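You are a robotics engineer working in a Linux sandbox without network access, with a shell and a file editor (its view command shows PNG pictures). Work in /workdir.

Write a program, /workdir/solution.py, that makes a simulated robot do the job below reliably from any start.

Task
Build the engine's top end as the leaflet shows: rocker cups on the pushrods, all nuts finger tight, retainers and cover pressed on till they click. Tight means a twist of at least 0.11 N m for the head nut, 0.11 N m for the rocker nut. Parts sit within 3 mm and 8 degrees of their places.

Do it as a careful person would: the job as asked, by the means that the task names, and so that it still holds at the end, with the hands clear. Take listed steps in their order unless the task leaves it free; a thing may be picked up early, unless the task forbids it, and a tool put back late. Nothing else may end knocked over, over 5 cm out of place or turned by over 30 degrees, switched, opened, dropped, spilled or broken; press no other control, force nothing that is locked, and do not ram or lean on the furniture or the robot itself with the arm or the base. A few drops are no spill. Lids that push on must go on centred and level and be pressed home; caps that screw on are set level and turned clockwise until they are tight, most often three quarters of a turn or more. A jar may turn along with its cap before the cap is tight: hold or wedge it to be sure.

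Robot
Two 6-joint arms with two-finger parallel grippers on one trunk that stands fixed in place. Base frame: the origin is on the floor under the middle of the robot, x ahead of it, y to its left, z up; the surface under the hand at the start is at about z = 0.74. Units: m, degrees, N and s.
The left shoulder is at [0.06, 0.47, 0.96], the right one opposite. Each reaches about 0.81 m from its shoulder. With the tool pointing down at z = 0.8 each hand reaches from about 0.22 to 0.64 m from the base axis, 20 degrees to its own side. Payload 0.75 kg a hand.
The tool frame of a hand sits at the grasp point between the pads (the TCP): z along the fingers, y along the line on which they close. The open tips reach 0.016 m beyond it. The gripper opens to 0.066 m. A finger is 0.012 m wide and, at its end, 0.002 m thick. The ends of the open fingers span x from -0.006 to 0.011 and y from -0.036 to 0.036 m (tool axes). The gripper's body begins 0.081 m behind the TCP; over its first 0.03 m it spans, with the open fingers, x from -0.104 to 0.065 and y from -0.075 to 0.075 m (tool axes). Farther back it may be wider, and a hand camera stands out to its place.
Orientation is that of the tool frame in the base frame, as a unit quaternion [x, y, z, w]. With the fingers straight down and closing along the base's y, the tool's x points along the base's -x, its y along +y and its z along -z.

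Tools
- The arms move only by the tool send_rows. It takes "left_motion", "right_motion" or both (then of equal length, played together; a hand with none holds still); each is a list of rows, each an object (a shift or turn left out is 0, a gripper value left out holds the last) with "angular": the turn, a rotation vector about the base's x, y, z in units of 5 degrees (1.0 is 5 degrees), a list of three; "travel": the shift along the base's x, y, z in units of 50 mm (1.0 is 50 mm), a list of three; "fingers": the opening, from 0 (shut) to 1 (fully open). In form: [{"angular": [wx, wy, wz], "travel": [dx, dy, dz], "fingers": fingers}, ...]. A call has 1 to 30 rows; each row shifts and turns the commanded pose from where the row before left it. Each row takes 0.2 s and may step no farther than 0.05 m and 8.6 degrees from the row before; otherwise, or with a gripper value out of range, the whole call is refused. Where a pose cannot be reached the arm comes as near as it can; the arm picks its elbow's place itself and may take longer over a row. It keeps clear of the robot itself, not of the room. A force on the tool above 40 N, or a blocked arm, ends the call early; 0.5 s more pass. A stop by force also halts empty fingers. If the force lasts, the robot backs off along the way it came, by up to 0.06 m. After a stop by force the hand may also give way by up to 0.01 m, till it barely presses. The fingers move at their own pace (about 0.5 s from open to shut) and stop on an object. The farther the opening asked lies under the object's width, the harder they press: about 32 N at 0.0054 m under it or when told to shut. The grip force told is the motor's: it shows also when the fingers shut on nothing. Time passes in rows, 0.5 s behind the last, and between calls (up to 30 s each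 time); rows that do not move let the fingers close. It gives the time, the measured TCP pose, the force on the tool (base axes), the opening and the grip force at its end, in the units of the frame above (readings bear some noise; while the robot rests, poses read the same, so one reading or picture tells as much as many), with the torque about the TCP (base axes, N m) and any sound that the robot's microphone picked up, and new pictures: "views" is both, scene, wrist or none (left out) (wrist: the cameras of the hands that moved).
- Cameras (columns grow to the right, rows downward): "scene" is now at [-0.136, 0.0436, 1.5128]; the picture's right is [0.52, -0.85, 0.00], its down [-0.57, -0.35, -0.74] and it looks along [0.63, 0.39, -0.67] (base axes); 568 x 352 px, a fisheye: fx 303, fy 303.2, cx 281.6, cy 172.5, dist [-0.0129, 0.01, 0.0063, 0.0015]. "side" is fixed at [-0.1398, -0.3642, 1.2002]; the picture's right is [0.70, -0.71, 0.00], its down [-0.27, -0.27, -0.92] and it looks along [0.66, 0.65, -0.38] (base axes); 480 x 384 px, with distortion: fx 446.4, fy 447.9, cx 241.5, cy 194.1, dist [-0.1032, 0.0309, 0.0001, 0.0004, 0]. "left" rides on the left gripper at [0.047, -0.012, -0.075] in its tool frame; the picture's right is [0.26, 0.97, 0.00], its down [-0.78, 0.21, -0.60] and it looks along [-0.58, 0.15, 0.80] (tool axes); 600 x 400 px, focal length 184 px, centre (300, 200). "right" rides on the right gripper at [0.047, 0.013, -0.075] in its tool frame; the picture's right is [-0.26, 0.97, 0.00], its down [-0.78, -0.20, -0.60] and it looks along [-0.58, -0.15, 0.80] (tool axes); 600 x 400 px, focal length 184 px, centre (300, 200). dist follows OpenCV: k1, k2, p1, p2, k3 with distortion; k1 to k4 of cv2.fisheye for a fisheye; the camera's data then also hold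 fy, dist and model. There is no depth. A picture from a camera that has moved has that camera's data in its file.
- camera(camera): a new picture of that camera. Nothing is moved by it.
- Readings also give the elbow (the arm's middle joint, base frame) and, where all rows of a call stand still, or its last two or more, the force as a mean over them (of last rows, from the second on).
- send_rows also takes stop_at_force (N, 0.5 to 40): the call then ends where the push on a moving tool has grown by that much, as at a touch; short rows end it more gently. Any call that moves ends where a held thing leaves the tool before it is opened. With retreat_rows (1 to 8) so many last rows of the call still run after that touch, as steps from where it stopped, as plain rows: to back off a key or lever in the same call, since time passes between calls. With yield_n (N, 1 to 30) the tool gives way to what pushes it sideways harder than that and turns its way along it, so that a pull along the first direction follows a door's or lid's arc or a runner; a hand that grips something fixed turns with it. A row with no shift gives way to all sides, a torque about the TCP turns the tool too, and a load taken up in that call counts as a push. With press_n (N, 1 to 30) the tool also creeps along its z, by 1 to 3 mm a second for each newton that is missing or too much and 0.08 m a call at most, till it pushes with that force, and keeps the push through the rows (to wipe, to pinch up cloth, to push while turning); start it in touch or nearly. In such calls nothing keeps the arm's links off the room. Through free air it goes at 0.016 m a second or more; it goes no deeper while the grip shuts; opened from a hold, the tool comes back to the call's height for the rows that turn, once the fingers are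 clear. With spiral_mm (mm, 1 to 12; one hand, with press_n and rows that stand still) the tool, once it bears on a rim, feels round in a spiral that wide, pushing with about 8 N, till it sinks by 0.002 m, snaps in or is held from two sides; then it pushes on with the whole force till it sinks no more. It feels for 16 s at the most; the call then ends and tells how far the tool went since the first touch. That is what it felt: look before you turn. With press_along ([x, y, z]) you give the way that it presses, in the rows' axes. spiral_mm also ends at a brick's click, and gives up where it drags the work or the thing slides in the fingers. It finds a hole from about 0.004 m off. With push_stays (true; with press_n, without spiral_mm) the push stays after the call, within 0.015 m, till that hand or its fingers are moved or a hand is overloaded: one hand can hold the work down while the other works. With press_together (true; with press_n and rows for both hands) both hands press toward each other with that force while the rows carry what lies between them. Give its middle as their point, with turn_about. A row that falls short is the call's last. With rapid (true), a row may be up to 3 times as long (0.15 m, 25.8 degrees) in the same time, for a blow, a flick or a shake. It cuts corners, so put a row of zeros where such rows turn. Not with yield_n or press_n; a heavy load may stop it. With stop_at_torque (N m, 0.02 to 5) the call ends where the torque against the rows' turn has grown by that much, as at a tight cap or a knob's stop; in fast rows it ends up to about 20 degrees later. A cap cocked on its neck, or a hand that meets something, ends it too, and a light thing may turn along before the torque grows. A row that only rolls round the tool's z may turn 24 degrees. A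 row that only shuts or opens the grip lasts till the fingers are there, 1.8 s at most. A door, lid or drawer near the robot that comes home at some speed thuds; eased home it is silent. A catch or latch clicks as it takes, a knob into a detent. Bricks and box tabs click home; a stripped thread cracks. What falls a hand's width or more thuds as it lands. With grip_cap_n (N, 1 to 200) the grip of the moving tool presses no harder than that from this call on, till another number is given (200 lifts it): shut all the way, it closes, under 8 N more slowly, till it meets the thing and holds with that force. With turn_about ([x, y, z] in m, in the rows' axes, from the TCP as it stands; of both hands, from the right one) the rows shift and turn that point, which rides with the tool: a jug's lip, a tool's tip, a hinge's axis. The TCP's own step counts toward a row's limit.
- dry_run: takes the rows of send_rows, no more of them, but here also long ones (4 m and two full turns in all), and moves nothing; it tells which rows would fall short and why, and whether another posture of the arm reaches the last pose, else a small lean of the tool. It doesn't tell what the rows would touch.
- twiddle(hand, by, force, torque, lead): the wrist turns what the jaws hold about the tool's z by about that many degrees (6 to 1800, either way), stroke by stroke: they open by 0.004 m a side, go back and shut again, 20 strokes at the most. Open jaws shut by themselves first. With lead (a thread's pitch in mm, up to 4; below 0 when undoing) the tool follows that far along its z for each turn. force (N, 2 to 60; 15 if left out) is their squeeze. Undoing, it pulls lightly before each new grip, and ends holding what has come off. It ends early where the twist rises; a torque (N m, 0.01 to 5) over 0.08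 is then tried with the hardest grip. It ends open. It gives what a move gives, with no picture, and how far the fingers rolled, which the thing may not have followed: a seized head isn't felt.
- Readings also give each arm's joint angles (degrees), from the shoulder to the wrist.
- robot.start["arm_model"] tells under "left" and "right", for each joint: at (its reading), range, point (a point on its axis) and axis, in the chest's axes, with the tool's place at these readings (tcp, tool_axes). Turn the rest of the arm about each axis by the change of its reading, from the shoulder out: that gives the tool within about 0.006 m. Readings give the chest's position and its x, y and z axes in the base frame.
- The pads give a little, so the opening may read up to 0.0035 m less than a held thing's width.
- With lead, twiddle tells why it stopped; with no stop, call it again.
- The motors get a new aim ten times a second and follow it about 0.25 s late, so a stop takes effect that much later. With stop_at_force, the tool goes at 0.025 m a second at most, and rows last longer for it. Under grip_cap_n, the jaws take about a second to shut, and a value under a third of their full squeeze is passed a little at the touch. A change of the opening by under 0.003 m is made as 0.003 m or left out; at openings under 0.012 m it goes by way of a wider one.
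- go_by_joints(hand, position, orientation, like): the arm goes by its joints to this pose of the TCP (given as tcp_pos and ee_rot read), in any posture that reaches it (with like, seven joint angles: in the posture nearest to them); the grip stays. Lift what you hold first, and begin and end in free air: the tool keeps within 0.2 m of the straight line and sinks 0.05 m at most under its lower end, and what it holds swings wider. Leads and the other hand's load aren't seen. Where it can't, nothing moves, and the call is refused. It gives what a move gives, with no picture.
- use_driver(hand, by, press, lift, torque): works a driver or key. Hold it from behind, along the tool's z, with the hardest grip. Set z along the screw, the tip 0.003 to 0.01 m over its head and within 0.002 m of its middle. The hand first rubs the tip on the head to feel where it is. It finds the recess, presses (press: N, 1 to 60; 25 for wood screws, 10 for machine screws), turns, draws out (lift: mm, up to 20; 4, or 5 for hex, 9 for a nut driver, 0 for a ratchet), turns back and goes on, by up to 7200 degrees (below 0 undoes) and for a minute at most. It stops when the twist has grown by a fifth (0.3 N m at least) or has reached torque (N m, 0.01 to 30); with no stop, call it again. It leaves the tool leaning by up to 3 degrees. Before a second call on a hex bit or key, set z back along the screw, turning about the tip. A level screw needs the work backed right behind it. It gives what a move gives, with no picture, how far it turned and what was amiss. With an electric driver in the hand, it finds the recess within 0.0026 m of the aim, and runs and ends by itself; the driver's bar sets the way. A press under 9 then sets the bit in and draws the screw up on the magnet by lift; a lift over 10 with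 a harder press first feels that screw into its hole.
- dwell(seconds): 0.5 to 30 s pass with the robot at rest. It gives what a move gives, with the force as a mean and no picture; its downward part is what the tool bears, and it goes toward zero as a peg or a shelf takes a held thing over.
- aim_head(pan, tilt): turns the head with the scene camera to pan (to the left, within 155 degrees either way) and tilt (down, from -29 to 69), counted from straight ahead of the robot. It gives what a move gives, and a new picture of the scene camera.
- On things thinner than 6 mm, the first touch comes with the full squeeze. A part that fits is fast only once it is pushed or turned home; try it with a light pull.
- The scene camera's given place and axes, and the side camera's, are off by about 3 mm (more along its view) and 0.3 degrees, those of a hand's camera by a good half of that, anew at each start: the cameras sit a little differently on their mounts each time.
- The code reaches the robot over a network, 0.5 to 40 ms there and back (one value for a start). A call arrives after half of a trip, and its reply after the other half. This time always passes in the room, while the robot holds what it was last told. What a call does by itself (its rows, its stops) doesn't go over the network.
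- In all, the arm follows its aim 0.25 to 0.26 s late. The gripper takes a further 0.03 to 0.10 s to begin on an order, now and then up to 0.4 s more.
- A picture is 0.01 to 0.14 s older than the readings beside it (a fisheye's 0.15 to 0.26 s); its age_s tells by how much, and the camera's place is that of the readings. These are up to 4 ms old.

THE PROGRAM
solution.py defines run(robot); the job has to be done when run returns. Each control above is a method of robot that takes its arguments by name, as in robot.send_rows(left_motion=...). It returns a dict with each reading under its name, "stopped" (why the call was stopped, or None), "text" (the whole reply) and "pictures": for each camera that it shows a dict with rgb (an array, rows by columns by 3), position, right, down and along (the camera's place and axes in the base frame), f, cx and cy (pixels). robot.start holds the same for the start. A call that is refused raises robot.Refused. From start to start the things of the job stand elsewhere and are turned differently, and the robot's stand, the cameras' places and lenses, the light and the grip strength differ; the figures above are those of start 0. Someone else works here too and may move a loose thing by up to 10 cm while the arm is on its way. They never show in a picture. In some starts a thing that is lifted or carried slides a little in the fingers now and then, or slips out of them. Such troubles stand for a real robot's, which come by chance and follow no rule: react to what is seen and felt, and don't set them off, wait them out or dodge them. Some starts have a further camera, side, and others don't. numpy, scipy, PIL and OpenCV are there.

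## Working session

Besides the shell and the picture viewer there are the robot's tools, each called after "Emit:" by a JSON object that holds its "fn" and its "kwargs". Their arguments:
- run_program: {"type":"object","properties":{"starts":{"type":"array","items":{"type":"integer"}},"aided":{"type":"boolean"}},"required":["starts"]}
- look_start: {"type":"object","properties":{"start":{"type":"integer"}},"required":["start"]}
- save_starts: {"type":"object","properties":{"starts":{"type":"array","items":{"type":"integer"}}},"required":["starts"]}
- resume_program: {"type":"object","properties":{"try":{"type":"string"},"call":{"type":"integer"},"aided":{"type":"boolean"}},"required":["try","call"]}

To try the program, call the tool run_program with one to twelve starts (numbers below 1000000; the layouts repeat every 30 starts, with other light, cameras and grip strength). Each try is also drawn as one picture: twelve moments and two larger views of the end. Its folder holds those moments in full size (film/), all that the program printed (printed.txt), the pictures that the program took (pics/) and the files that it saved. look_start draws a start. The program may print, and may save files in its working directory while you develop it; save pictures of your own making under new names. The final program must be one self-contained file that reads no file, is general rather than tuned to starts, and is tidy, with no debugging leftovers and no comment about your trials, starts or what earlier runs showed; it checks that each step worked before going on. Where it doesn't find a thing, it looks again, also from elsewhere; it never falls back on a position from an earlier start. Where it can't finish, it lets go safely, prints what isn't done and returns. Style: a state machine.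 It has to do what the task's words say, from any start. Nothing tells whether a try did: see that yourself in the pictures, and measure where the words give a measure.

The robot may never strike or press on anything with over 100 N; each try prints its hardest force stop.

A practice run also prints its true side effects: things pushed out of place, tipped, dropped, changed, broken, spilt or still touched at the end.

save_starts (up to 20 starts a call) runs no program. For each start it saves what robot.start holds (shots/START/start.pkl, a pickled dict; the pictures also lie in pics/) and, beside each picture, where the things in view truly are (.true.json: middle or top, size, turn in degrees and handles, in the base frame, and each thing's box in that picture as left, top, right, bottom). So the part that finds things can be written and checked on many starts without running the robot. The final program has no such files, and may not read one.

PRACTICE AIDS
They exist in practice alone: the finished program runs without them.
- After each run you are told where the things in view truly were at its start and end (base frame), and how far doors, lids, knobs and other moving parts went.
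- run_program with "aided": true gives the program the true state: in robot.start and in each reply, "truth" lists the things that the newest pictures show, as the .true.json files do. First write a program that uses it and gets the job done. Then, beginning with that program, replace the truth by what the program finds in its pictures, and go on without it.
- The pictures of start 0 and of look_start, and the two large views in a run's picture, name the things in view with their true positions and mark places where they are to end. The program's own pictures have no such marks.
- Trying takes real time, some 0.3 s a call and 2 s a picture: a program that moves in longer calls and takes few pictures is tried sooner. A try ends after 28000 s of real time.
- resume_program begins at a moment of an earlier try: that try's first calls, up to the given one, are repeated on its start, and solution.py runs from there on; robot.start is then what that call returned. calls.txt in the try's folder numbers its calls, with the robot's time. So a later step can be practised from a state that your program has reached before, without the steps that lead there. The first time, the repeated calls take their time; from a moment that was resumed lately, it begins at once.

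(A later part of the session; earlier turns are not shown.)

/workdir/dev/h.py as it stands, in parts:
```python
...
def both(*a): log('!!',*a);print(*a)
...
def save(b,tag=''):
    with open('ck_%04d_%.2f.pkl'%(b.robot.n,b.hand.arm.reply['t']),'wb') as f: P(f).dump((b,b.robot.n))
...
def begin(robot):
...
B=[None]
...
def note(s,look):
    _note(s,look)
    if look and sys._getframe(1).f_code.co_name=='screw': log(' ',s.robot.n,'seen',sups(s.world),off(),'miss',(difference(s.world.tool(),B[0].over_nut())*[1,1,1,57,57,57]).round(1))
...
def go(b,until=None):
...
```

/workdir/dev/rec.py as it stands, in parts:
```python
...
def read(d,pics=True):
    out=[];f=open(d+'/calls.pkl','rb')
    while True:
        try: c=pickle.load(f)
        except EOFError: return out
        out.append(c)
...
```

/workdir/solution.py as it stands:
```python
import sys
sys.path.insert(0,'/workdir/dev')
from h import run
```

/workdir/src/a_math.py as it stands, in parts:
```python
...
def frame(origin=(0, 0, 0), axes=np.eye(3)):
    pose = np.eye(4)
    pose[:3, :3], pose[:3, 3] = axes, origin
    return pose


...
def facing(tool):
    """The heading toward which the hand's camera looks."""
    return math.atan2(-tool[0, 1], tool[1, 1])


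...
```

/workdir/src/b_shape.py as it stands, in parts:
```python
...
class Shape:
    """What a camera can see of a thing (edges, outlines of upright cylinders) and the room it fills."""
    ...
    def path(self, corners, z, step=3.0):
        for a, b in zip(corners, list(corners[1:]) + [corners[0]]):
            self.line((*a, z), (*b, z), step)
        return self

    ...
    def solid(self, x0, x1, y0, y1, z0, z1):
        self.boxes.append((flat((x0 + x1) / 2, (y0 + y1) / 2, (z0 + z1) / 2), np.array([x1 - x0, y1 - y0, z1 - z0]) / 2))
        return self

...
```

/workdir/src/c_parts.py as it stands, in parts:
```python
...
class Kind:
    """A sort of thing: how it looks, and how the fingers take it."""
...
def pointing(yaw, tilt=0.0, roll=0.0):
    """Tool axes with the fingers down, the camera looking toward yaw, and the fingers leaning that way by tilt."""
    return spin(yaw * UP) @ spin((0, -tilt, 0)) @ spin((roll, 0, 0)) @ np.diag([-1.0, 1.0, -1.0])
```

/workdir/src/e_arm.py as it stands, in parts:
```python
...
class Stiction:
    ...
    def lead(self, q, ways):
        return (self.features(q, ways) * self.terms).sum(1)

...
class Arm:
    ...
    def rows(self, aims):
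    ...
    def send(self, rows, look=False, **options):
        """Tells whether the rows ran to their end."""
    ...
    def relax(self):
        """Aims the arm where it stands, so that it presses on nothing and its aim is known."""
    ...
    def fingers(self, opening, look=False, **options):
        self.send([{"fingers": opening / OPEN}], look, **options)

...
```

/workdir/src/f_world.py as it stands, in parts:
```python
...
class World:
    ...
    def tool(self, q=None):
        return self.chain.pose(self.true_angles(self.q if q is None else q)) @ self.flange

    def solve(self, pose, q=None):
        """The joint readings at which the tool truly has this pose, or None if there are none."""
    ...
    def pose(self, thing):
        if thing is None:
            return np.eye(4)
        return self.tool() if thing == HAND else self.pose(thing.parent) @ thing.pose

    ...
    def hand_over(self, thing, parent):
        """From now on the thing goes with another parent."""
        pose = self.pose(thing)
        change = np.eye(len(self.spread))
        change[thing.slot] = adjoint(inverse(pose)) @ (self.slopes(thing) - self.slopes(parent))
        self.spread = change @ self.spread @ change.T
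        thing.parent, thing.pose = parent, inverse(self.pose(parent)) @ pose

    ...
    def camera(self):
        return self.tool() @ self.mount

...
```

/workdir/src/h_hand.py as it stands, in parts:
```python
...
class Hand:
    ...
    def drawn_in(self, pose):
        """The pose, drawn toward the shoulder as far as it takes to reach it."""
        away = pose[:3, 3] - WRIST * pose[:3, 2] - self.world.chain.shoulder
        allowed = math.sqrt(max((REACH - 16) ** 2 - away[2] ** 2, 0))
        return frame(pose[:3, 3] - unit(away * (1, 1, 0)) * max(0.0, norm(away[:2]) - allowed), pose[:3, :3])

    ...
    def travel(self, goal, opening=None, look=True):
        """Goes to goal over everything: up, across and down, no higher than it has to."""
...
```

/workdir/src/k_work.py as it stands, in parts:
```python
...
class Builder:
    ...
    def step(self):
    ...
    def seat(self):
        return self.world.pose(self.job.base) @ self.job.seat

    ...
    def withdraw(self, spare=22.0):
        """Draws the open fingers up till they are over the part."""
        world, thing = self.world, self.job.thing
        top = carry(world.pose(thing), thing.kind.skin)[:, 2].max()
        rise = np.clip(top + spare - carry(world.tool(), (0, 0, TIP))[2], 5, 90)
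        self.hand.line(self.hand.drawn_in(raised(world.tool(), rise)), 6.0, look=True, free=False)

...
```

```bash
cd /workdir; cat dev/h.py dev/build.py dev/stub.sh dev/ed.py dev/x16.py; cat dev/lg.py dev/ov.py | head -120
```

```text
"""Development harness: logging, checkpoints."""
import os
for _k in ('OMP_NUM_THREADS','OPENBLAS_NUM_THREADS'): os.environ[_k]='1'
from v import *
from rec import *
import v as _v, io, re, sys
np.set_printoptions(suppress=True,linewidth=200,precision=2)
KINDS={k.name:k for k in vars(_v).values() if isinstance(k,Kind)}
LOG=[None]
def log(*a):
    if LOG[0] is None: LOG[0]=open('log.txt','w')
    print(*a,file=LOG[0],flush=True)
def both(*a): log('!!',*a);print(*a)
_v.print=both
class P(pickle.Pickler):
    def persistent_id(s,o):
        if isinstance(o,Kind): return 'k'+o.name
        if isinstance(o,(Rec,Play)): return 'robot'
        if isinstance(o,Picture): return 'none'
        if isinstance(o,Shape):
            for k in KINDS.values():
                if k.shape is o: return 's'+k.name
        if isinstance(o,np.ndarray) and o.ndim==3 and o.dtype==np.uint8: return 'none'
def save(b,tag=''):
    with open('ck_%04d_%.2f.pkl'%(b.robot.n,b.hand.arm.reply['t']),'wb') as f: P(f).dump((b,b.robot.n))
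def restore(path,robot):
    class U(pickle.Unpickler):
        def persistent_load(s,i): return robot if i=='robot' else None if i=='none' else KINDS[i[1:]] if i[0]=='k' else KINDS[i[1:]].shape
    b,robot.n=U(open(path,'rb')).load();return b
def begin(robot):
    robot=Rec(robot)
    if robot.start['t']>1:
        c=glob.glob('/workdir/runs/*_start%s/ck_*.pkl'%os.getcwd().split('start')[-1]);c=[f for f in c if abs(float(f.split('_')[-1][:-4])-robot.start['t'])<2.5]
        for f in sorted(c,reverse=True):
            b=restore(f,robot)
            if np.abs(np.array(b.hand.arm.reply['left_joint angles'])-robot.start['left_joint angles']).max()<0.25:
                both('resumed',f);b.arm.__dict__.setdefault('commanded',b.arm.chain.pose(b.arm.aim));robot.base=robot.n;robot._put('resumed',{},f)
                [setattr(j,'idle',getattr(j,'idle',[])) or setattr(j,'strokes',getattr(j,'strokes',0)) for j in b.jobs];b.hand.picture=Picture(robot.start['pictures']['left']);b.world.mask_fingers(b.hand.picture,b.arm.gap);return b
        raise SystemExit('no checkpoint')
    return Builder(robot)
def pose6(p): return '%s %s'%(p[:3,3].round(1),(spin_vector(p[:3,:3])/DEG).round(1))
def state(hand):
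    r=hand.arm.reply
    return 'F%s gap %.1f/%.0fN'%(np.array(r['left_ft_force']).round(0).astype(int),hand.arm.gap,r['left_grasp_force'])
def sups(w): return ' '.join('%s:%.2f'%(t.kind.name.replace(' ','')[:7],t.support) for t in w.things if t.watched and t.support is not None)
def extra(r):
    keep=[l for l in r['text'].split('\n') if not re.match(r'(t|(left|right) joints allow.*|stops so far.*|(left|right)_mean force|left_\w+( angles)?|right_\w+( angles)?|chest \w+|head pan, tilt|truth)\s*:',l)]
    return ' | '.join(keep)[:300]
B=[None]
def off():
    b=B[0]
    if b is None or b.job is None: return ''
    o=b.offset()
    return 'OFF '+pose6(o) if norm(o[:2,3])<15 else ''
def wrap_method(cls,name):
    f=getattr(cls,name)
    def g(s,*a,**k):
        r=f(s,*a,**k);w=s.world
        e=''
        if a and isinstance(a[0],np.ndarray) and a[0].shape==(4,4):
            d=difference(w.tool(),a[0]);e='err %s %s'%((carry(w.tool(),(0,0,TIP))-carry(a[0],(0,0,TIP))).round(1),(d[3:]/DEG).round(1))
        look=k.get('look',name in('travel','look'))
        log(' ',s.robot.n,'t%.0f'%s.arm.reply['t'],name,e,state(s),sups(w) if look else '',('held %s %.0f'%(s.held.pose[:3,3].round(1),180-lean(s.held.pose)/DEG)) if s.held and look else '',off() if look else '')
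        return r
    setattr(cls,name,g)
for n in('line','travel','fingers','look'): wrap_method(Hand,n)
_take=Arm.take
def take(s,reply):
    e=extra(reply) if 'text' in reply and reply is not s.robot.start else ''
    if e: log('    >>',s.robot.n,e)
    return _take(s,reply)
Arm.take=take
_roll=Arm.roll
def roll(s,angle,*a,**k):
    q=s.q[5];r=_roll(s,angle,*a,**k);b=B[0];e=''
    if b and s.reply.get('truth'):
        p=b.seat();t=[t for t in s.reply['truth'] if t['name']==b.job.kind.name and np.hypot(t['centre'][0]*1000-p[0,3],t['centre'][1]*1000-p[1,3])<20]
        if t: e='true %s %s'%(t[0]['yaw'],t[0]['centre'][2])
    log(' ',s.robot.n,'t%.0f roll %.0f>%.0f tw %.2f'%(s.reply['t'],q/DEG,s.q[5]/DEG,s.twist()),state(b.hand) if b else '',e);return r
Arm.roll=roll
_note=Hand.note
def note(s,look):
    _note(s,look)
    if look and sys._getframe(1).f_code.co_name=='screw': log(' ',s.robot.n,'seen',sups(s.world),off(),'miss',(difference(s.world.tool(),B[0].over_nut())*[1,1,1,57,57,57]).round(1))
Hand.note=note
_slip=World.allow_slip
def slip(s,pic,thing,shapes):
    p=thing.pose;_slip(s,pic,thing,shapes)
    if p is not thing.pose: log('    SLIP',pose6(thing.pose@inverse(p)),(thing.pose[:3,3]-p[:3,3]).round(1))
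World.allow_slip=slip
_near=_v.find_nearby
def near(*a,**k):
    r=_near(*a,**k);log('    nearby %.2f'%r[1],pose6(r[0]) if r[0] is not None else '');return r
_v.find_nearby=near
_study=World.study
def study(s,pic,gap):
    _study(s,pic,gap)
    if B[0]:
        back=inverse(s.camera());sh=s.shapes()
        uv=[pic.project(carry(back@s.pose(t),pic.outline(sh[t],back@s.pose(t),s.screens(t,sh))[0])).astype(np.float32) for t in sh]
        pickle.dump((uv,[t.kind.name for t in sh],cv2.imencode('.jpg',pic.rgb[:,:,::-1],[1,95])[1]),open('ov_%04d.pkl'%B[0].robot.n,'wb'))
World.study=study
def go(b,until=None):
    B[0]=b;t0=time.process_time();last=None
    while b.state:
        if b.state!='survey' and b.robot.n!=last and b.state in('approach','carry','insert','start_nut','recover','search','tighten','press','check'): save(b);last=b.robot.n
        st=b.state;log('==',b.robot.n,st,b.job.kind.name if b.job else '','left',len(b.jobs),'tries',b.job.tries if b.job else 0,'cpu %.0f'%(time.process_time()-t0))
        b.step()
        if b.state=='recover' and b.hand.held and b.arm.gap<b.job.kind.width-4.5:
            r=b.robot.camera(camera='scene');key=b.job.kind.name.split()[-1]
            both('DROP',b.job.kind.name,'at',b.robot.n,'t',b.arm.reply['t'],pose6(b.world.pose(b.job.thing)),'home',pose6(b.job.home),[(t['centre'],t.get('size'),t.get('yaw')) for t in r.get('truth',[]) if t['name'].endswith(key) or key=='rocker' and t['name']=='rocker arm'])
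        if st=='approach' and getattr(b,'grip',None): g=b.grip;log('    grip yaw %.0f tilt %.0f rake %.0f'%(g.yaw/DEG,g.tilt/DEG,g.rake),(b.arm.q/DEG).round(0),pose6(b.world.pose(b.job.thing)))
        if until and until(b): save(b);break
def run(robot): go(begin(robot))
import glob,re,sys
parts=[open(f).read().strip('\n') for f in sorted(glob.glob('/workdir/src/*.py'))]
open(sys.argv[1] if len(sys.argv)>1 else '/workdir/solution.py','w').write('\n\n\n'.join(parts)+'\n')
printf "import sys\nsys.path.insert(0,'/workdir/dev')\nfrom ${1:-h} import run\n" > /workdir/solution.py
def sub(f,a,b):
    f='/workdir/src/'+f;s=open(f).read();assert s.count(a)==1,(f,s.count(a),a);open(f,'w').write(s.replace(a,b))
def between(f,a,b,new):
    f='/workdir/src/'+f;s=open(f).read();i=s.index(a);j=s.index(b,i+1) if b else len(s);open(f,'w').write(s[:i]+new+s[j:])
from h import *
import h
def run(robot):
    b=begin(robot);B[0]=b
    _v=h._v;_v.RIGHT_REST=(260.0,-620.0,1060.0)
    b.scout.clear_view()
    r=b.robot.aim_head(pan=-75,tilt=25)
    print(r['right_tcp_pos'],r['right_joint angles'],r['right_elbow'])
    cv2.imwrite('/workdir/tmp/r_%s.png'%os.getcwd().split('start')[-1],r['pictures']['scene']['rgb'][:,:,::-1])
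"""lg.py run [a b]: the log, shortened"""
import sys,glob,re
d=glob.glob('/workdir/runs/'+sys.argv[1])[0];a,b=(int(sys.argv[2]),int(sys.argv[3])) if len(sys.argv)>3 else (0,10**6);n=0
brief='-b' in sys.argv
for l in open(d+'/log.txt'):
    m=re.match(r'\s*(==|>>)?\s*(\d+) ',l)
    if m: n=int(m[2])
    if not a<=n<=b: continue
    if brief and re.match(r'  \d',l): continue
    l=re.sub(r' (tray|cover|gasket):0\.[4-9]\d','',l) if 'held' in l or 'OFF' in l else l
    l=re.sub(r'\[ +','[',l);l=re.sub(r' +\]',']',l);l=re.sub(r'  +',' ',l);l=re.sub(r'(\d)\.( |\])',r'\1\2',l).replace(' left ',' L').replace(' tries ',' T').replace('; the commanded pose is now the measured one','').replace('the twist at the wrist rose to the torque asked for','TIGHT')
    l=re.sub(r'(?<![0-9])0\.','.',l);l=re.sub(r' cpu \d+','',l);l=re.sub(r'(err \[[^\]]*\]) \[[^\]]*\]',r'\1',l) if '-r' not in sys.argv else l
    print(l.rstrip()[:200])
"""ov.py run 'n n n' [box x0,y0,x1,y1] [scale] [cols] [raw]"""
import sys,pickle,cv2,numpy as np,glob
from mont import mont
d=glob.glob('/workdir/runs/'+sys.argv[1])[0];ns=sys.argv[2].split()
have=sorted(int(f[-8:-4]) for f in glob.glob(d+'/ov_*.pkl'))
N=[]
for n in ns:
    if '-' in n: a,b=map(int,n.split('-'));N+=[h for h in have if a<=h<=b]
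    elif int(n) in have: N.append(int(n))
box=np.array([int(x) for x in (sys.argv[3] if len(sys.argv)>3 and sys.argv[3]!='all' else '0,0,600,400').split(',')]);s=float(sys.argv[4]) if len(sys.argv)>4 else 1;cols=int(sys.argv[5]) if len(sys.argv)>5 else 3
ims=[]
for n in N:
    uv,names,png=pickle.load(open(d+'/ov_%04d.pkl'%n,'rb'));im=cv2.imdecode(png,1)
    im=(255*(im/255.)**.8).astype(np.uint8)
    c=cv2.resize(im[box[1]:box[3],box[0]:box[2]],None,fx=s,fy=s,interpolation=cv2.INTER_CUBIC)
    if len(sys.argv)<=6:
      for k,U in enumerate(uv):
        for u in U: cv2.circle(c,tuple((((np.clip(u,-999,999)-box[:2]+.5)*s-.5)*8).astype(int)),5 if s<2 else 8,[(0,0,255),(0,255,0),(255,255,0),(255,0,255),(0,255,255)][k%5],-1,cv2.LINE_AA,3)
    ims.append(cv2.rotate(c,cv2.ROTATE_180))
mont(ims,cols,'/workdir/tmp/m.png',1,N)
```

```bash
cd /workdir; python3 dev/build.py; python3 -c "import ast;ast.parse(open('solution.py').read())"; wc solution.py; df -h . | tail -1; du -sh runs
```

```text
  2024  12205 100244 solution.py
/dev/vda        252G  6.7G   75G   9% /
5.1G	runs
```

Emit:
{"fn": "run_program", "kwargs": {"starts": [68,69]}}

```text
start 68: the program ran to its end; ended at 1364 s after 576 calls; force stops 0; side effects: none; picture: runs/038_start68/film.png
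truly, at the start (base frame, m): locating dowel middle [0.486, 0.192, 0.76], turned -79.0 degrees; locating dowel middle [0.495, 0.143, 0.76], turned -79.0 degrees; copper head gasket middle [0.299, 0.494, 0.755], turned -81.0 degrees; cylinder head middle [0.51, 0.551, 0.784], turned -122.0 degrees; valve spring middle [0.427, 0.18, 0.761], turned -79.0 degrees; engine pushrod middle [0.508, 0.074, 0.805], turned -79.0 degrees; rocker arm middle [0.42, 0.067, 0.757], turned -79.0 degrees; valve spring middle [0.436, 0.131, 0.761], turned -79.0 degrees; engine pushrod middle [0.519, 0.02, 0.805], turned -79.0 degrees; rocker arm middle [0.428, 0.023, 0.757], turned -79.0 degrees; head nut middle [0.309, 0.158, 0.761], turned -79.0 degrees; head nut middle [0.32, 0.101, 0.761], turned -79.0 degrees; head nut middle [0.331, 0.044, 0.761], turned -79.0 degrees; head nut middle [0.342, -0.013, 0.761], turned -79.0 degrees; spring retainer middle [0.368, 0.169, 0.754], turned -79.0 degrees; rocker nut middle [0.464, -0.013, 0.757], turned -79.0 degrees
truly, at the end (base frame, m): copper head gasket middle [0.455, 0.341, 0.823], turned -90.0 degrees; cylinder head middle [0.452, 0.341, 0.868], turned -90.0 degrees; valve spring middle [0.432, 0.361, 0.871], turned -89.0 degrees; engine pushrod middle [0.481, 0.361, 0.841], turned -49.0 degrees; rocker arm middle [0.457, 0.362, 0.9], turned -91.0 degrees; valve spring middle [0.432, 0.319, 0.871], turned -49.0 degrees; engine pushrod middle [0.481, 0.319, 0.841], turned -31.0 degrees; rocker arm middle [0.457, 0.32, 0.9], turned -90.0 degrees; head nut middle [0.412, 0.394, 0.865], turned -33.0 degrees; head nut middle [0.498, 0.286, 0.865], turned -34.0 degrees; head nut middle [0.412, 0.286, 0.865], turned -49.0 degrees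; head nut middle [0.498, 0.394, 0.865], turned -26.0 degrees; spring retainer middle [0.432, 0.362, 0.886], turned -51.0 degrees; rocker nut middle [0.456, 0.32, 0.912], turned -120.0 degrees; spring retainer middle [0.432, 0.32, 0.886], turned -56.0 degrees; rocker nut middle [0.456, 0.362, 0.912], turned -31.0 degrees
The top end is built.

start 69: the program ran to its end; ended at 1352 s after 573 calls; force stops 0; side effects: none; picture: runs/038_start69/film.png
truly, at the start (base frame, m): locating dowel middle [0.501, 0.185, 0.76], turned -94.0 degrees; locating dowel middle [0.497, 0.135, 0.76], turned -94.0 degrees; copper head gasket middle [0.337, 0.532, 0.755], turned -55.0 degrees; cylinder head middle [0.524, 0.567, 0.784], turned -90.0 degrees; valve spring middle [0.441, 0.19, 0.761], turned -94.0 degrees; engine pushrod middle [0.492, 0.066, 0.805], turned -94.0 degrees; rocker arm middle [0.405, 0.082, 0.757], turned -94.0 degrees; valve spring middle [0.437, 0.14, 0.761], turned -94.0 degrees; engine pushrod middle [0.488, 0.011, 0.805], turned -94.0 degrees; rocker arm middle [0.401, 0.037, 0.757], turned -94.0 degrees; head nut middle [0.321, 0.198, 0.761], turned -94.0 degrees; head nut middle [0.317, 0.14, 0.761], turned -94.0 degrees; head nut middle [0.313, 0.083, 0.761], turned -94.0 degrees; head nut middle [0.309, 0.025, 0.761], turned -94.0 degrees; spring retainer middle [0.381, 0.194, 0.754], turned -94.0 degrees; rocker nut middle [0.427, -0.007, 0.757], turned -94.0 degrees
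truly, at the end (base frame, m): locating dowel middle [0.445, 0.394, 0.824], turned -89.0 degrees; locating dowel middle [0.445, 0.286, 0.824], turned -50.0 degrees; copper head gasket middle [0.455, 0.341, 0.823], turned -90.0 degrees; cylinder head middle [0.451, 0.34, 0.868], turned -90.0 degrees; valve spring middle [0.431, 0.361, 0.871], turned -20.0 degrees; engine pushrod middle [0.481, 0.361, 0.841], turned -51.0 degrees; rocker arm middle [0.457, 0.361, 0.9], turned -91.0 degrees; valve spring middle [0.431, 0.318, 0.871], turned -70.0 degrees; engine pushrod middle [0.481, 0.319, 0.841], turned -50.0 degrees; rocker arm middle [0.456, 0.319, 0.9], turned -91.0 degrees; head nut middle [0.412, 0.394, 0.865], turned -95.0 degrees; head nut middle [0.498, 0.286, 0.865], turned -91.0 degrees; head nut middle [0.412, 0.286, 0.865], turned -110.0 degrees; head nut middle [0.498, 0.394, 0.865], turned -86.0 degrees; spring retainer middle [0.431, 0.361, 0.886], turned -31.0 degrees; rocker nut middle [0.455, 0.319, 0.912], turned -103.0 degrees
The top end is built.
```

```bash
cd /workdir; sh dev/stub.sh; cat dev/rec.py dev/v.py; ls runs/037_start65 | grep -E "ck_04[6-9]"; ls runs/037_start63 | grep -E "ck_04[5-9]"; cd dev; python3 ov.py 037_start65 "464-470" all 1 3 raw; cat t16.py
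```

```text
"""Development only: records calls, so that a try can be gone through again offline."""
import pickle,os,time,traceback,glob,json,cv2,numpy as np
class Rec:
    def __init__(s,robot):
        s._r=robot;s.start=robot.start;s.Refused=robot.Refused;s.n=0;s._f=open('calls.pkl','wb');s._put('start',{},robot.start)
    def _put(s,name,kw,r):
        if isinstance(r,dict):
            r=dict(r);r['pictures']={k:{**p,'rgb':cv2.imencode('.png',np.asarray(p['rgb']),[cv2.IMWRITE_PNG_COMPRESSION,1])[1]} for k,p in (r.get('pictures') or {}).items()}
        pickle.dump((name,kw,r),s._f);s._f.flush()
    def __getattr__(s,name):
        def call(**kw):
            s.n+=1
            try: r=getattr(s._r,name)(**kw)
            except s.Refused as e: s._put(name,kw,str(e));raise
            s._put(name,kw,r);s.last=r;return r
        return call
def read(d,pics=True):
    out=[];f=open(d+'/calls.pkl','rb')
    while True:
        try: c=pickle.load(f)
        except EOFError: return out
        out.append(c)
def unpack(r):
    return {**r,'pictures':{k:{**p,'rgb':cv2.imdecode(p['rgb'],1)} for k,p in r['pictures'].items()}}
class End(BaseException): pass
class Play:
    class Refused(Exception): pass
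    def __init__(s,d,upto=10**9): s.c=read(d);s.start=unpack(s.c[0][2]);s.n=0;s.upto=upto
    def __getattr__(s,name):
        def call(**kw):
            s.n+=1
            if s.n>=len(s.c) or s.n>s.upto: raise End
            nm,k,r=s.c[s.n]
            if nm!=name: print('DIVERGED',s.n,nm,name);raise End
            if isinstance(r,str): raise s.Refused(r)
            s.last=unpack(r);return s.last
        return call
from g import *
import time
for _f in sorted(glob.glob('/workdir/src/*.py')): exec(compile(open(_f).read(),_f,'exec'))
exec(open('/workdir/dev/draw.py').read())
HAND_CAM=frame((47.2,-12.4,-75.6),Rotation.from_matrix([[0.2563,-0.7756,-0.5768],[0.9666,0.2055,0.1531],[-0.0002,-0.5968,0.8024]]).as_matrix())
def maskf(pic,gap,cam=HAND_CAM,grow=4):
    for points in both_sides(FINGER, gap) + both_sides(KNUCKLE, gap): pic.cover(carry(inverse(cam), points),grow)
ck_0462_1102.60.pkl
ck_0464_1104.50.pkl
ck_0473_1154.10.pkl
ck_0476_1160.90.pkl
ck_0478_1169.50.pkl
ck_0487_1222.60.pkl
ck_0490_1229.10.pkl
ck_0492_1238.10.pkl
ck_0452_1085.80.pkl
ck_0457_1095.10.pkl
ck_0460_1098.80.pkl
ck_0462_1100.70.pkl
ck_0471_1211.90.pkl
ck_0474_1228.00.pkl
ck_0476_1238.30.pkl
ck_0485_1346.70.pkl
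ck_0487_1370.10.pkl
ck_0488_1386.30.pkl
ck_0489_1389.50.pkl
ck_0490_1405.40.pkl
ck_0491_1408.60.pkl
ck_0492_1424.50.pkl
ck_0493_1427.70.pkl
ck_0494_1442.80.pkl
ck_0495_1446.00.pkl
from h import *
d='/workdir/runs/035_start55';c=read(d)
class R: Refused=Exception
b=restore(glob.glob(d+'/ck_0334*')[0],R());w=b.world;th=b.job.thing
pic=Picture(unpack(c[334][2])['pictures']['left']);w.mask_fingers(pic,b.arm.gap)
guess=inverse(w.mount)@th.pose;sc=w.screens(th,w.shapes());pivot=inverse(th.pose)@flat(3,0,10);p2=pic.without(sc)
swing=slack((3,.3,3),(1,7,1),pivot);ims=[]
for a in (-40,-20,20,40):
    f=p2.fit(th.shape,guess@pivot@frame(axes=spin((0,a*DEG,0)))@inverse(pivot),swing,sc,6);P=w.mount@f.pose
    print(a,'%.2f %.0f'%(f.support,f.length),P[:3,3].round(1),180-lean(P)/DEG)
    uv=pic.project(carry(f.pose,pic.outline(th.shape,f.pose)[0]))
    im=cv2.resize(pic.rgb[120:220,260:360,::-1],None,fx=5,fy=5,interpolation=cv2.INTER_CUBIC)
    im[cv2.resize(abs(p2.du[120:220,260:360,0]),None,fx=5,fy=5,interpolation=0)==0]//=2
    for u in uv: cv2.circle(im,tuple((((u-(260,120)+.5)*5-.5)*8).astype(int)),10,(0,255,255),-1,cv2.LINE_AA,3)
    ims.append(im[::-1,::-1])
cv2.imwrite('/workdir/tmp/m.png',np.hstack(ims))
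```

View /workdir/tmp/m.png

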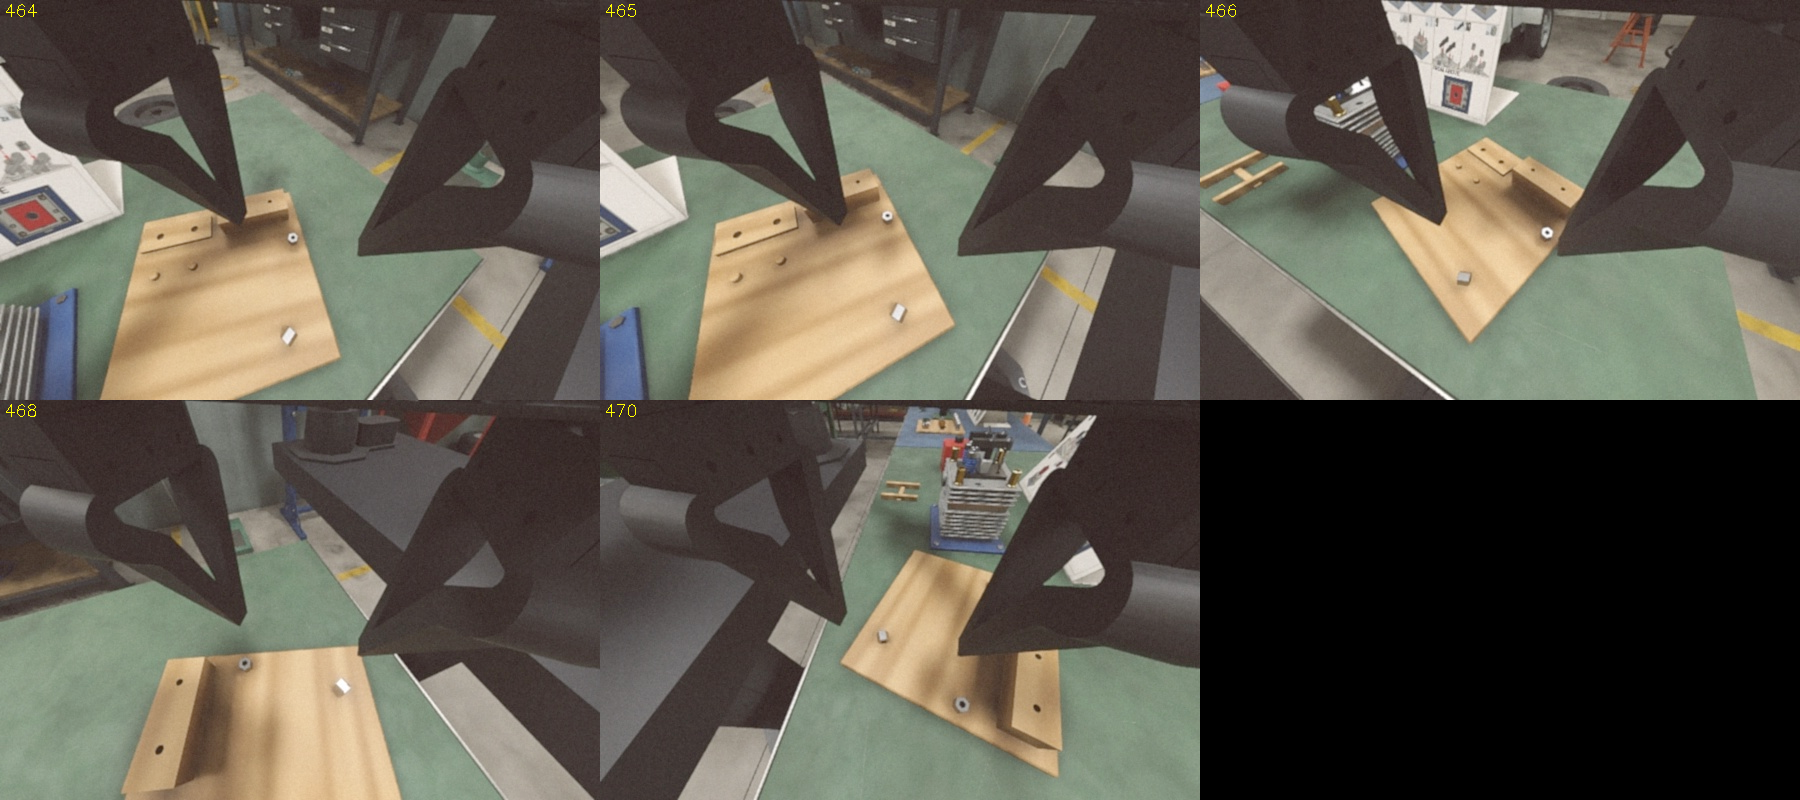

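```bash
cd /workdir/dev; python3 - <<'E'
from h import *
for d,n,key in (('037_start65',464,'rocker nut'),('037_start63',464,'rocker arm')):
    c=read('/workdir/runs/'+d)
    print([t for t in c[n][2]['truth'] if t['name']==key][:2])
    print([t['name'] for t in c[n][2]['truth']])
E
grep -h DROP /workdir/runs/03[5-7]*/log.txt | cut -c1-260; python3 lg.py 037_start65 455 464;  python3 lg.py 037_start63 452 462
```

```text
[{'name': 'rocker nut', 'centre': [0.412, -0.031, 0.757], 'size': [0.016, 0.014, 0.014], 'yaw': -109.0, 'tilt': 0, 'foot_top_z': [0.75, 0.764]}]
['locating dowel', 'locating dowel', 'copper head gasket', 'cylinder head', 'valve spring', 'engine pushrod', 'rocker arm', 'valve spring', 'engine pushrod', 'rocker arm', 'head nut', 'head nut', 'head nut', 'head nut', 'spring retainer', 'rocker nut']
[{'name': 'rocker arm', 'centre': [0.507, 0.361, 0.9], 'size': [0.016, 0.064, 0.015], 'yaw': -90.0, 'tilt': 0, 'foot_top_z': [0.893, 0.908]}, {'name': 'rocker arm', 'centre': [0.484, 0.039, 0.758], 'size': [0.016, 0.064, 0.015], 'yaw': -2.0, 'tilt': 90, 'foot_top_z': [0.75, 0.766]}]
['locating dowel', 'locating dowel', 'copper head gasket', 'cylinder head', 'valve spring', 'engine pushrod', 'rocker arm', 'valve spring', 'engine pushrod', 'rocker arm', 'head nut', 'head nut', 'head nut', 'head nut', 'spring retainer', 'rocker nut']
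!! DROP rocker at 460 t 1098.8 [526.9  85.9 849.9] [ -1.2   1.2 -85.4] home [476.7 -10.3 751.9] [ -0.1  -0.3 -82.9] [([0.507, 0.361, 0.9], [0.016, 0.064, 0.015], -90.0), ([0.484, 0.039, 0.758], [0.016, 0.064, 0.015], -2.0)]
!! DROP retainer at 337 t 831.7 [364.9 176.4 879.5] [   0.2    0.5 -109.3] home [360.8 180.5 749.9] [   0.    -0.1 -109.2] [([0.368, 0.18, 0.754], [0.02, 0.019, 0.008], -132.0)]
!! DROP rocker nut at 462 t 1102.6 [343.7   1.3 922.3] [  -0.1    0.5 -109.8] home [352.  -11.5 750.2] [   0.    -0.2 -109.4] [([0.412, 0.394, 0.865], [0.017, 0.017, 0.022], -31.0), ([0.498, 0.286, 0.865], [0.017, 0.017, 0.022], -103.0), ([0.412, 0.286, 0.865]
!! DROP head nut at 232 t 590.2 [326.9  12.1 780.1] [   0.3   -0.1 -109.8] home [326.8  11.8 751.4] [  -0.2   -0.2 -109.7] [([0.412, 0.394, 0.865], [0.017, 0.017, 0.022], -32.0), ([0.498, 0.286, 0.865], [0.017, 0.017, 0.022], -93.0), ([0.412, 0.286, 0.865], [0
 455 t1093 line err [.6 -.6 2.4] F[0 2 0] gap 24.4/0N tray:.66 rockern:.66
 456 t1094 line err [-.2 .6 -1.6] F[-2 3 1] gap 24.4/0N tray:.68 rockern:.67
 457 t1096 line err [.2 -.9 1.6] F[-1 0 -2] gap 24.4/0N tray:.62 rockern:.66
 458 t1097 fingers F[3 -3 0] gap 12.9/33N
== 458 lift rocker nut L3 T0
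 459 t1099 line err [-.1 .3 -1.8] F[0 -1 -2] gap 13.2/33N rockern:.62 held [1.1 0 20.6] 0
== 459 carry rocker nut L3 T0
 >> 460 heard: thud | stopped in row 8 (left hand): the held thing Lthe tool
!! carry: the rocker nut has Lthe fingers
!! DROP rocker nut at 462 t 1102.6 [343.7 1.3 922.3] [-.1 .5 -109.8] home [352 -11.5 750.2] [0 -.2 -109.4] [([.412, .394, .865], [.017, .017, .022], -31.0), ([.498, .286, .865], [.017, .017, .022], -1
== 462 recover rocker nut L3 T1
 464 t1104 fingers F[2 -2 0] gap 66.1/0N block:.75 tray:.65 rockern:.19
== 464 search rocker nut L3 T1
 nearby .33 [311.1 38.2 750] [0 -0 -109.9]
 452 t1086 line err [.3 .2 -1.7] F[1 -1 -2] gap 24.5/0N tray:.70 rocker:.66
== 452 approach rocker L4 T1
 453 t1088 travel err [1.3 .5 .1] F[3 -6 -2] gap 24.5/0N block:.72 tray:.75 rocker:.68
 grip yaw 90 tilt 40 rake 0 [61 59 49 -42 61 86] [476.7 -10.2 751.9] [-.2 -.3 -82.8]
== 453 grasp rocker L4 T1
 454 t1090 line err [.6 .7 .2] F[-2 3 1] gap 24.5/0N tray:.67 rocker:.55
 455 t1092 line err [-.4 -.2 -.4] F[-3 6 0] gap 24.5/0N tray:.65 rocker:.52
 456 t1093 fingers F[-3 3 0] gap 14.5/32N
== 456 lift rocker L4 T1
 457 t1095 line err [-.9 -.9 -.6] F[4 -5 -2] gap 14.5/34N rocker:.47 held [7.4 -.1 18.1] 39
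== 457 carry rocker L4 T1
 >> 458 stopped in row 8 (left hand): the held thing Lthe tool
!! carry: the rocker has Lthe fingers
!! DROP rocker at 460 t 1098.8 [526.9 85.9 849.9] [-1.2 1.2 -85.4] home [476.7 -10.3 751.9] [-.1 -.3 -82.9] [([.507, .361, .9], [.016, .064, .015], -90.0), ([.484, .039, .758], [.016, .064, .015], -2.
== 460 recover rocker L4 T2
 462 t1101 fingers F[0 0 0] gap 66.0/0N block:.76 tray:.73 rocker:.25
== 462 search rocker L4 T2
 nearby .32 [585.5 91.6 740] [-0 -0 -175.3]
```

```bash
cd /workdir/dev; cat > x17.py <<'E'
"""drops every part early in a carry, and records how it lands"""
from h import *
import h,random
NAMES={'dowel':'locating dowel','gasket':'copper head gasket','head':'cylinder head','spring':'valve spring','retainer':'spring retainer','pushrod':'engine pushrod','rocker':'rocker arm','cover':'rocker cover'}
def drop(b,rnd):
    hand,w,arm=b.hand,b.world,b.arm
    f=hand.follow
    def cut(path,opening=None,look=False,free=True):
        k=rnd.randint(2,7);rows=arm.rows([q+arm.stiction.lead(q,np.sign(q-arm.q)) for q in path[:k+1]])
        rows[max(0,len(rows)-2)]['fingers']=min(1,(b.job.kind.width+12)/OPEN);arm.send(rows+[{}]*3);arm.relax();hand.note(False);return True
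    hand.follow=cut
    t=w.tool();s=b.seat()
    try: hand.travel(frame(np.r_[s[:2,3],max(s[2,3]+b.job.gates[0]+22+b.job.kind.low,900)]-(40,0,0),pointing(facing(t),10*DEG)))
    finally: del hand.follow
def truth_of(b,reply):
    w,th=b.world,b.job.thing;name=NAMES.get(th.kind.name,th.kind.name)
    c=[t for t in reply.get('truth',[]) if t['name']==name or th.kind is COVER and 'cover' in t['name']]
    others=[o.true if hasattr(o,'true') else w.pose(o)[:3,3] for o in w.things if o is not th and getattr(o,'was',o.kind) is th.kind]
    c=[t for t in c if all(norm(np.array(t['centre'][:2])*1000-o[:2])>6 for o in others)]
    return c[0] if c else None
def run(robot):
    b=begin(robot);B[0]=b;rnd=random.Random(os.getcwd());b.step();w,hand=b.world,b.hand
    order=[DOWEL,RETAINER,ROCKER_NUT,HEAD_NUT,SPRING,ROCKER,PUSHROD,GASKET,COVER]
    jobs=sorted([j for j in b.jobs if j.kind in order],key=lambda j:order.index(j.kind));out=[]
    for j in jobs:
        b.jobs=[j];b.state='next'
        go(b,lambda b:b.state in('carry','search','recover','give_up'))
        th=j.thing
        try:
            if b.state!='carry':
                both('skip',j.kind.name,b.state);th.watched=False
                if hand.held: w.hand_over(th,None)
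                hand.fingers(OPEN);b.withdraw();continue
            drop(b,rnd);at=w.pose(th);w.hand_over(th,None);w.things.remove(th);hand.fingers(OPEN,look=True);t=None;ns=[]
            mid=(at[:3,3]+j.home[:3,3])/2
            for yaw in (None,0,70,-70):
                if yaw is not None:
                    toward=math.atan2(*(mid[:2]-w.chain.shoulder[:2])[::-1])+yaw*DEG
                    g=hand.drawn_in(frame(np.r_[mid[:2],TABLE+(170 if j.kind is not COVER else 210)],pointing(toward)))
                    if w.solve(g) is None: continue
                    hand.travel(g)
                save(b);ns.append(b.robot.n);t=truth_of(b,b.robot.last) or t
            if t is None: t=truth_of(b,b.robot.camera(camera='scene'))
            if t:
                c=np.array(t['centre'])*1000
                both('%-10s from z %.0f, %3.0f from drop, %3.0f from home; at %s tilt %s z %s'%(j.kind.name,at[2,3],norm((c-at[:3,3])[:2]),norm((c-j.home[:3,3])[:2]),c[:2],t.get('tilt'),t.get('foot_top_z')))
                r=max(t['size'][:2])*500+4 if j.kind is not PUSHROD else 8
                o=w.add(Kind('spring',Shape().solid(-r,r,-r,r,-6,6),10),frame(c));o.kind=SPRING;o.true=c;o.was=j.kind;o.pose=frame(c-(0,0,11))
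            else: both(j.kind.name,'from z %.0f lost'%at[2,3])
            out.append((j.kind.name,ns,t,at,j.home));pickle.dump(out,open('drops.pkl','wb'))
        except Trouble as e: both('trouble',e)
E
cd ..; sh dev/stub.sh x17
```

```text
(no output)
```

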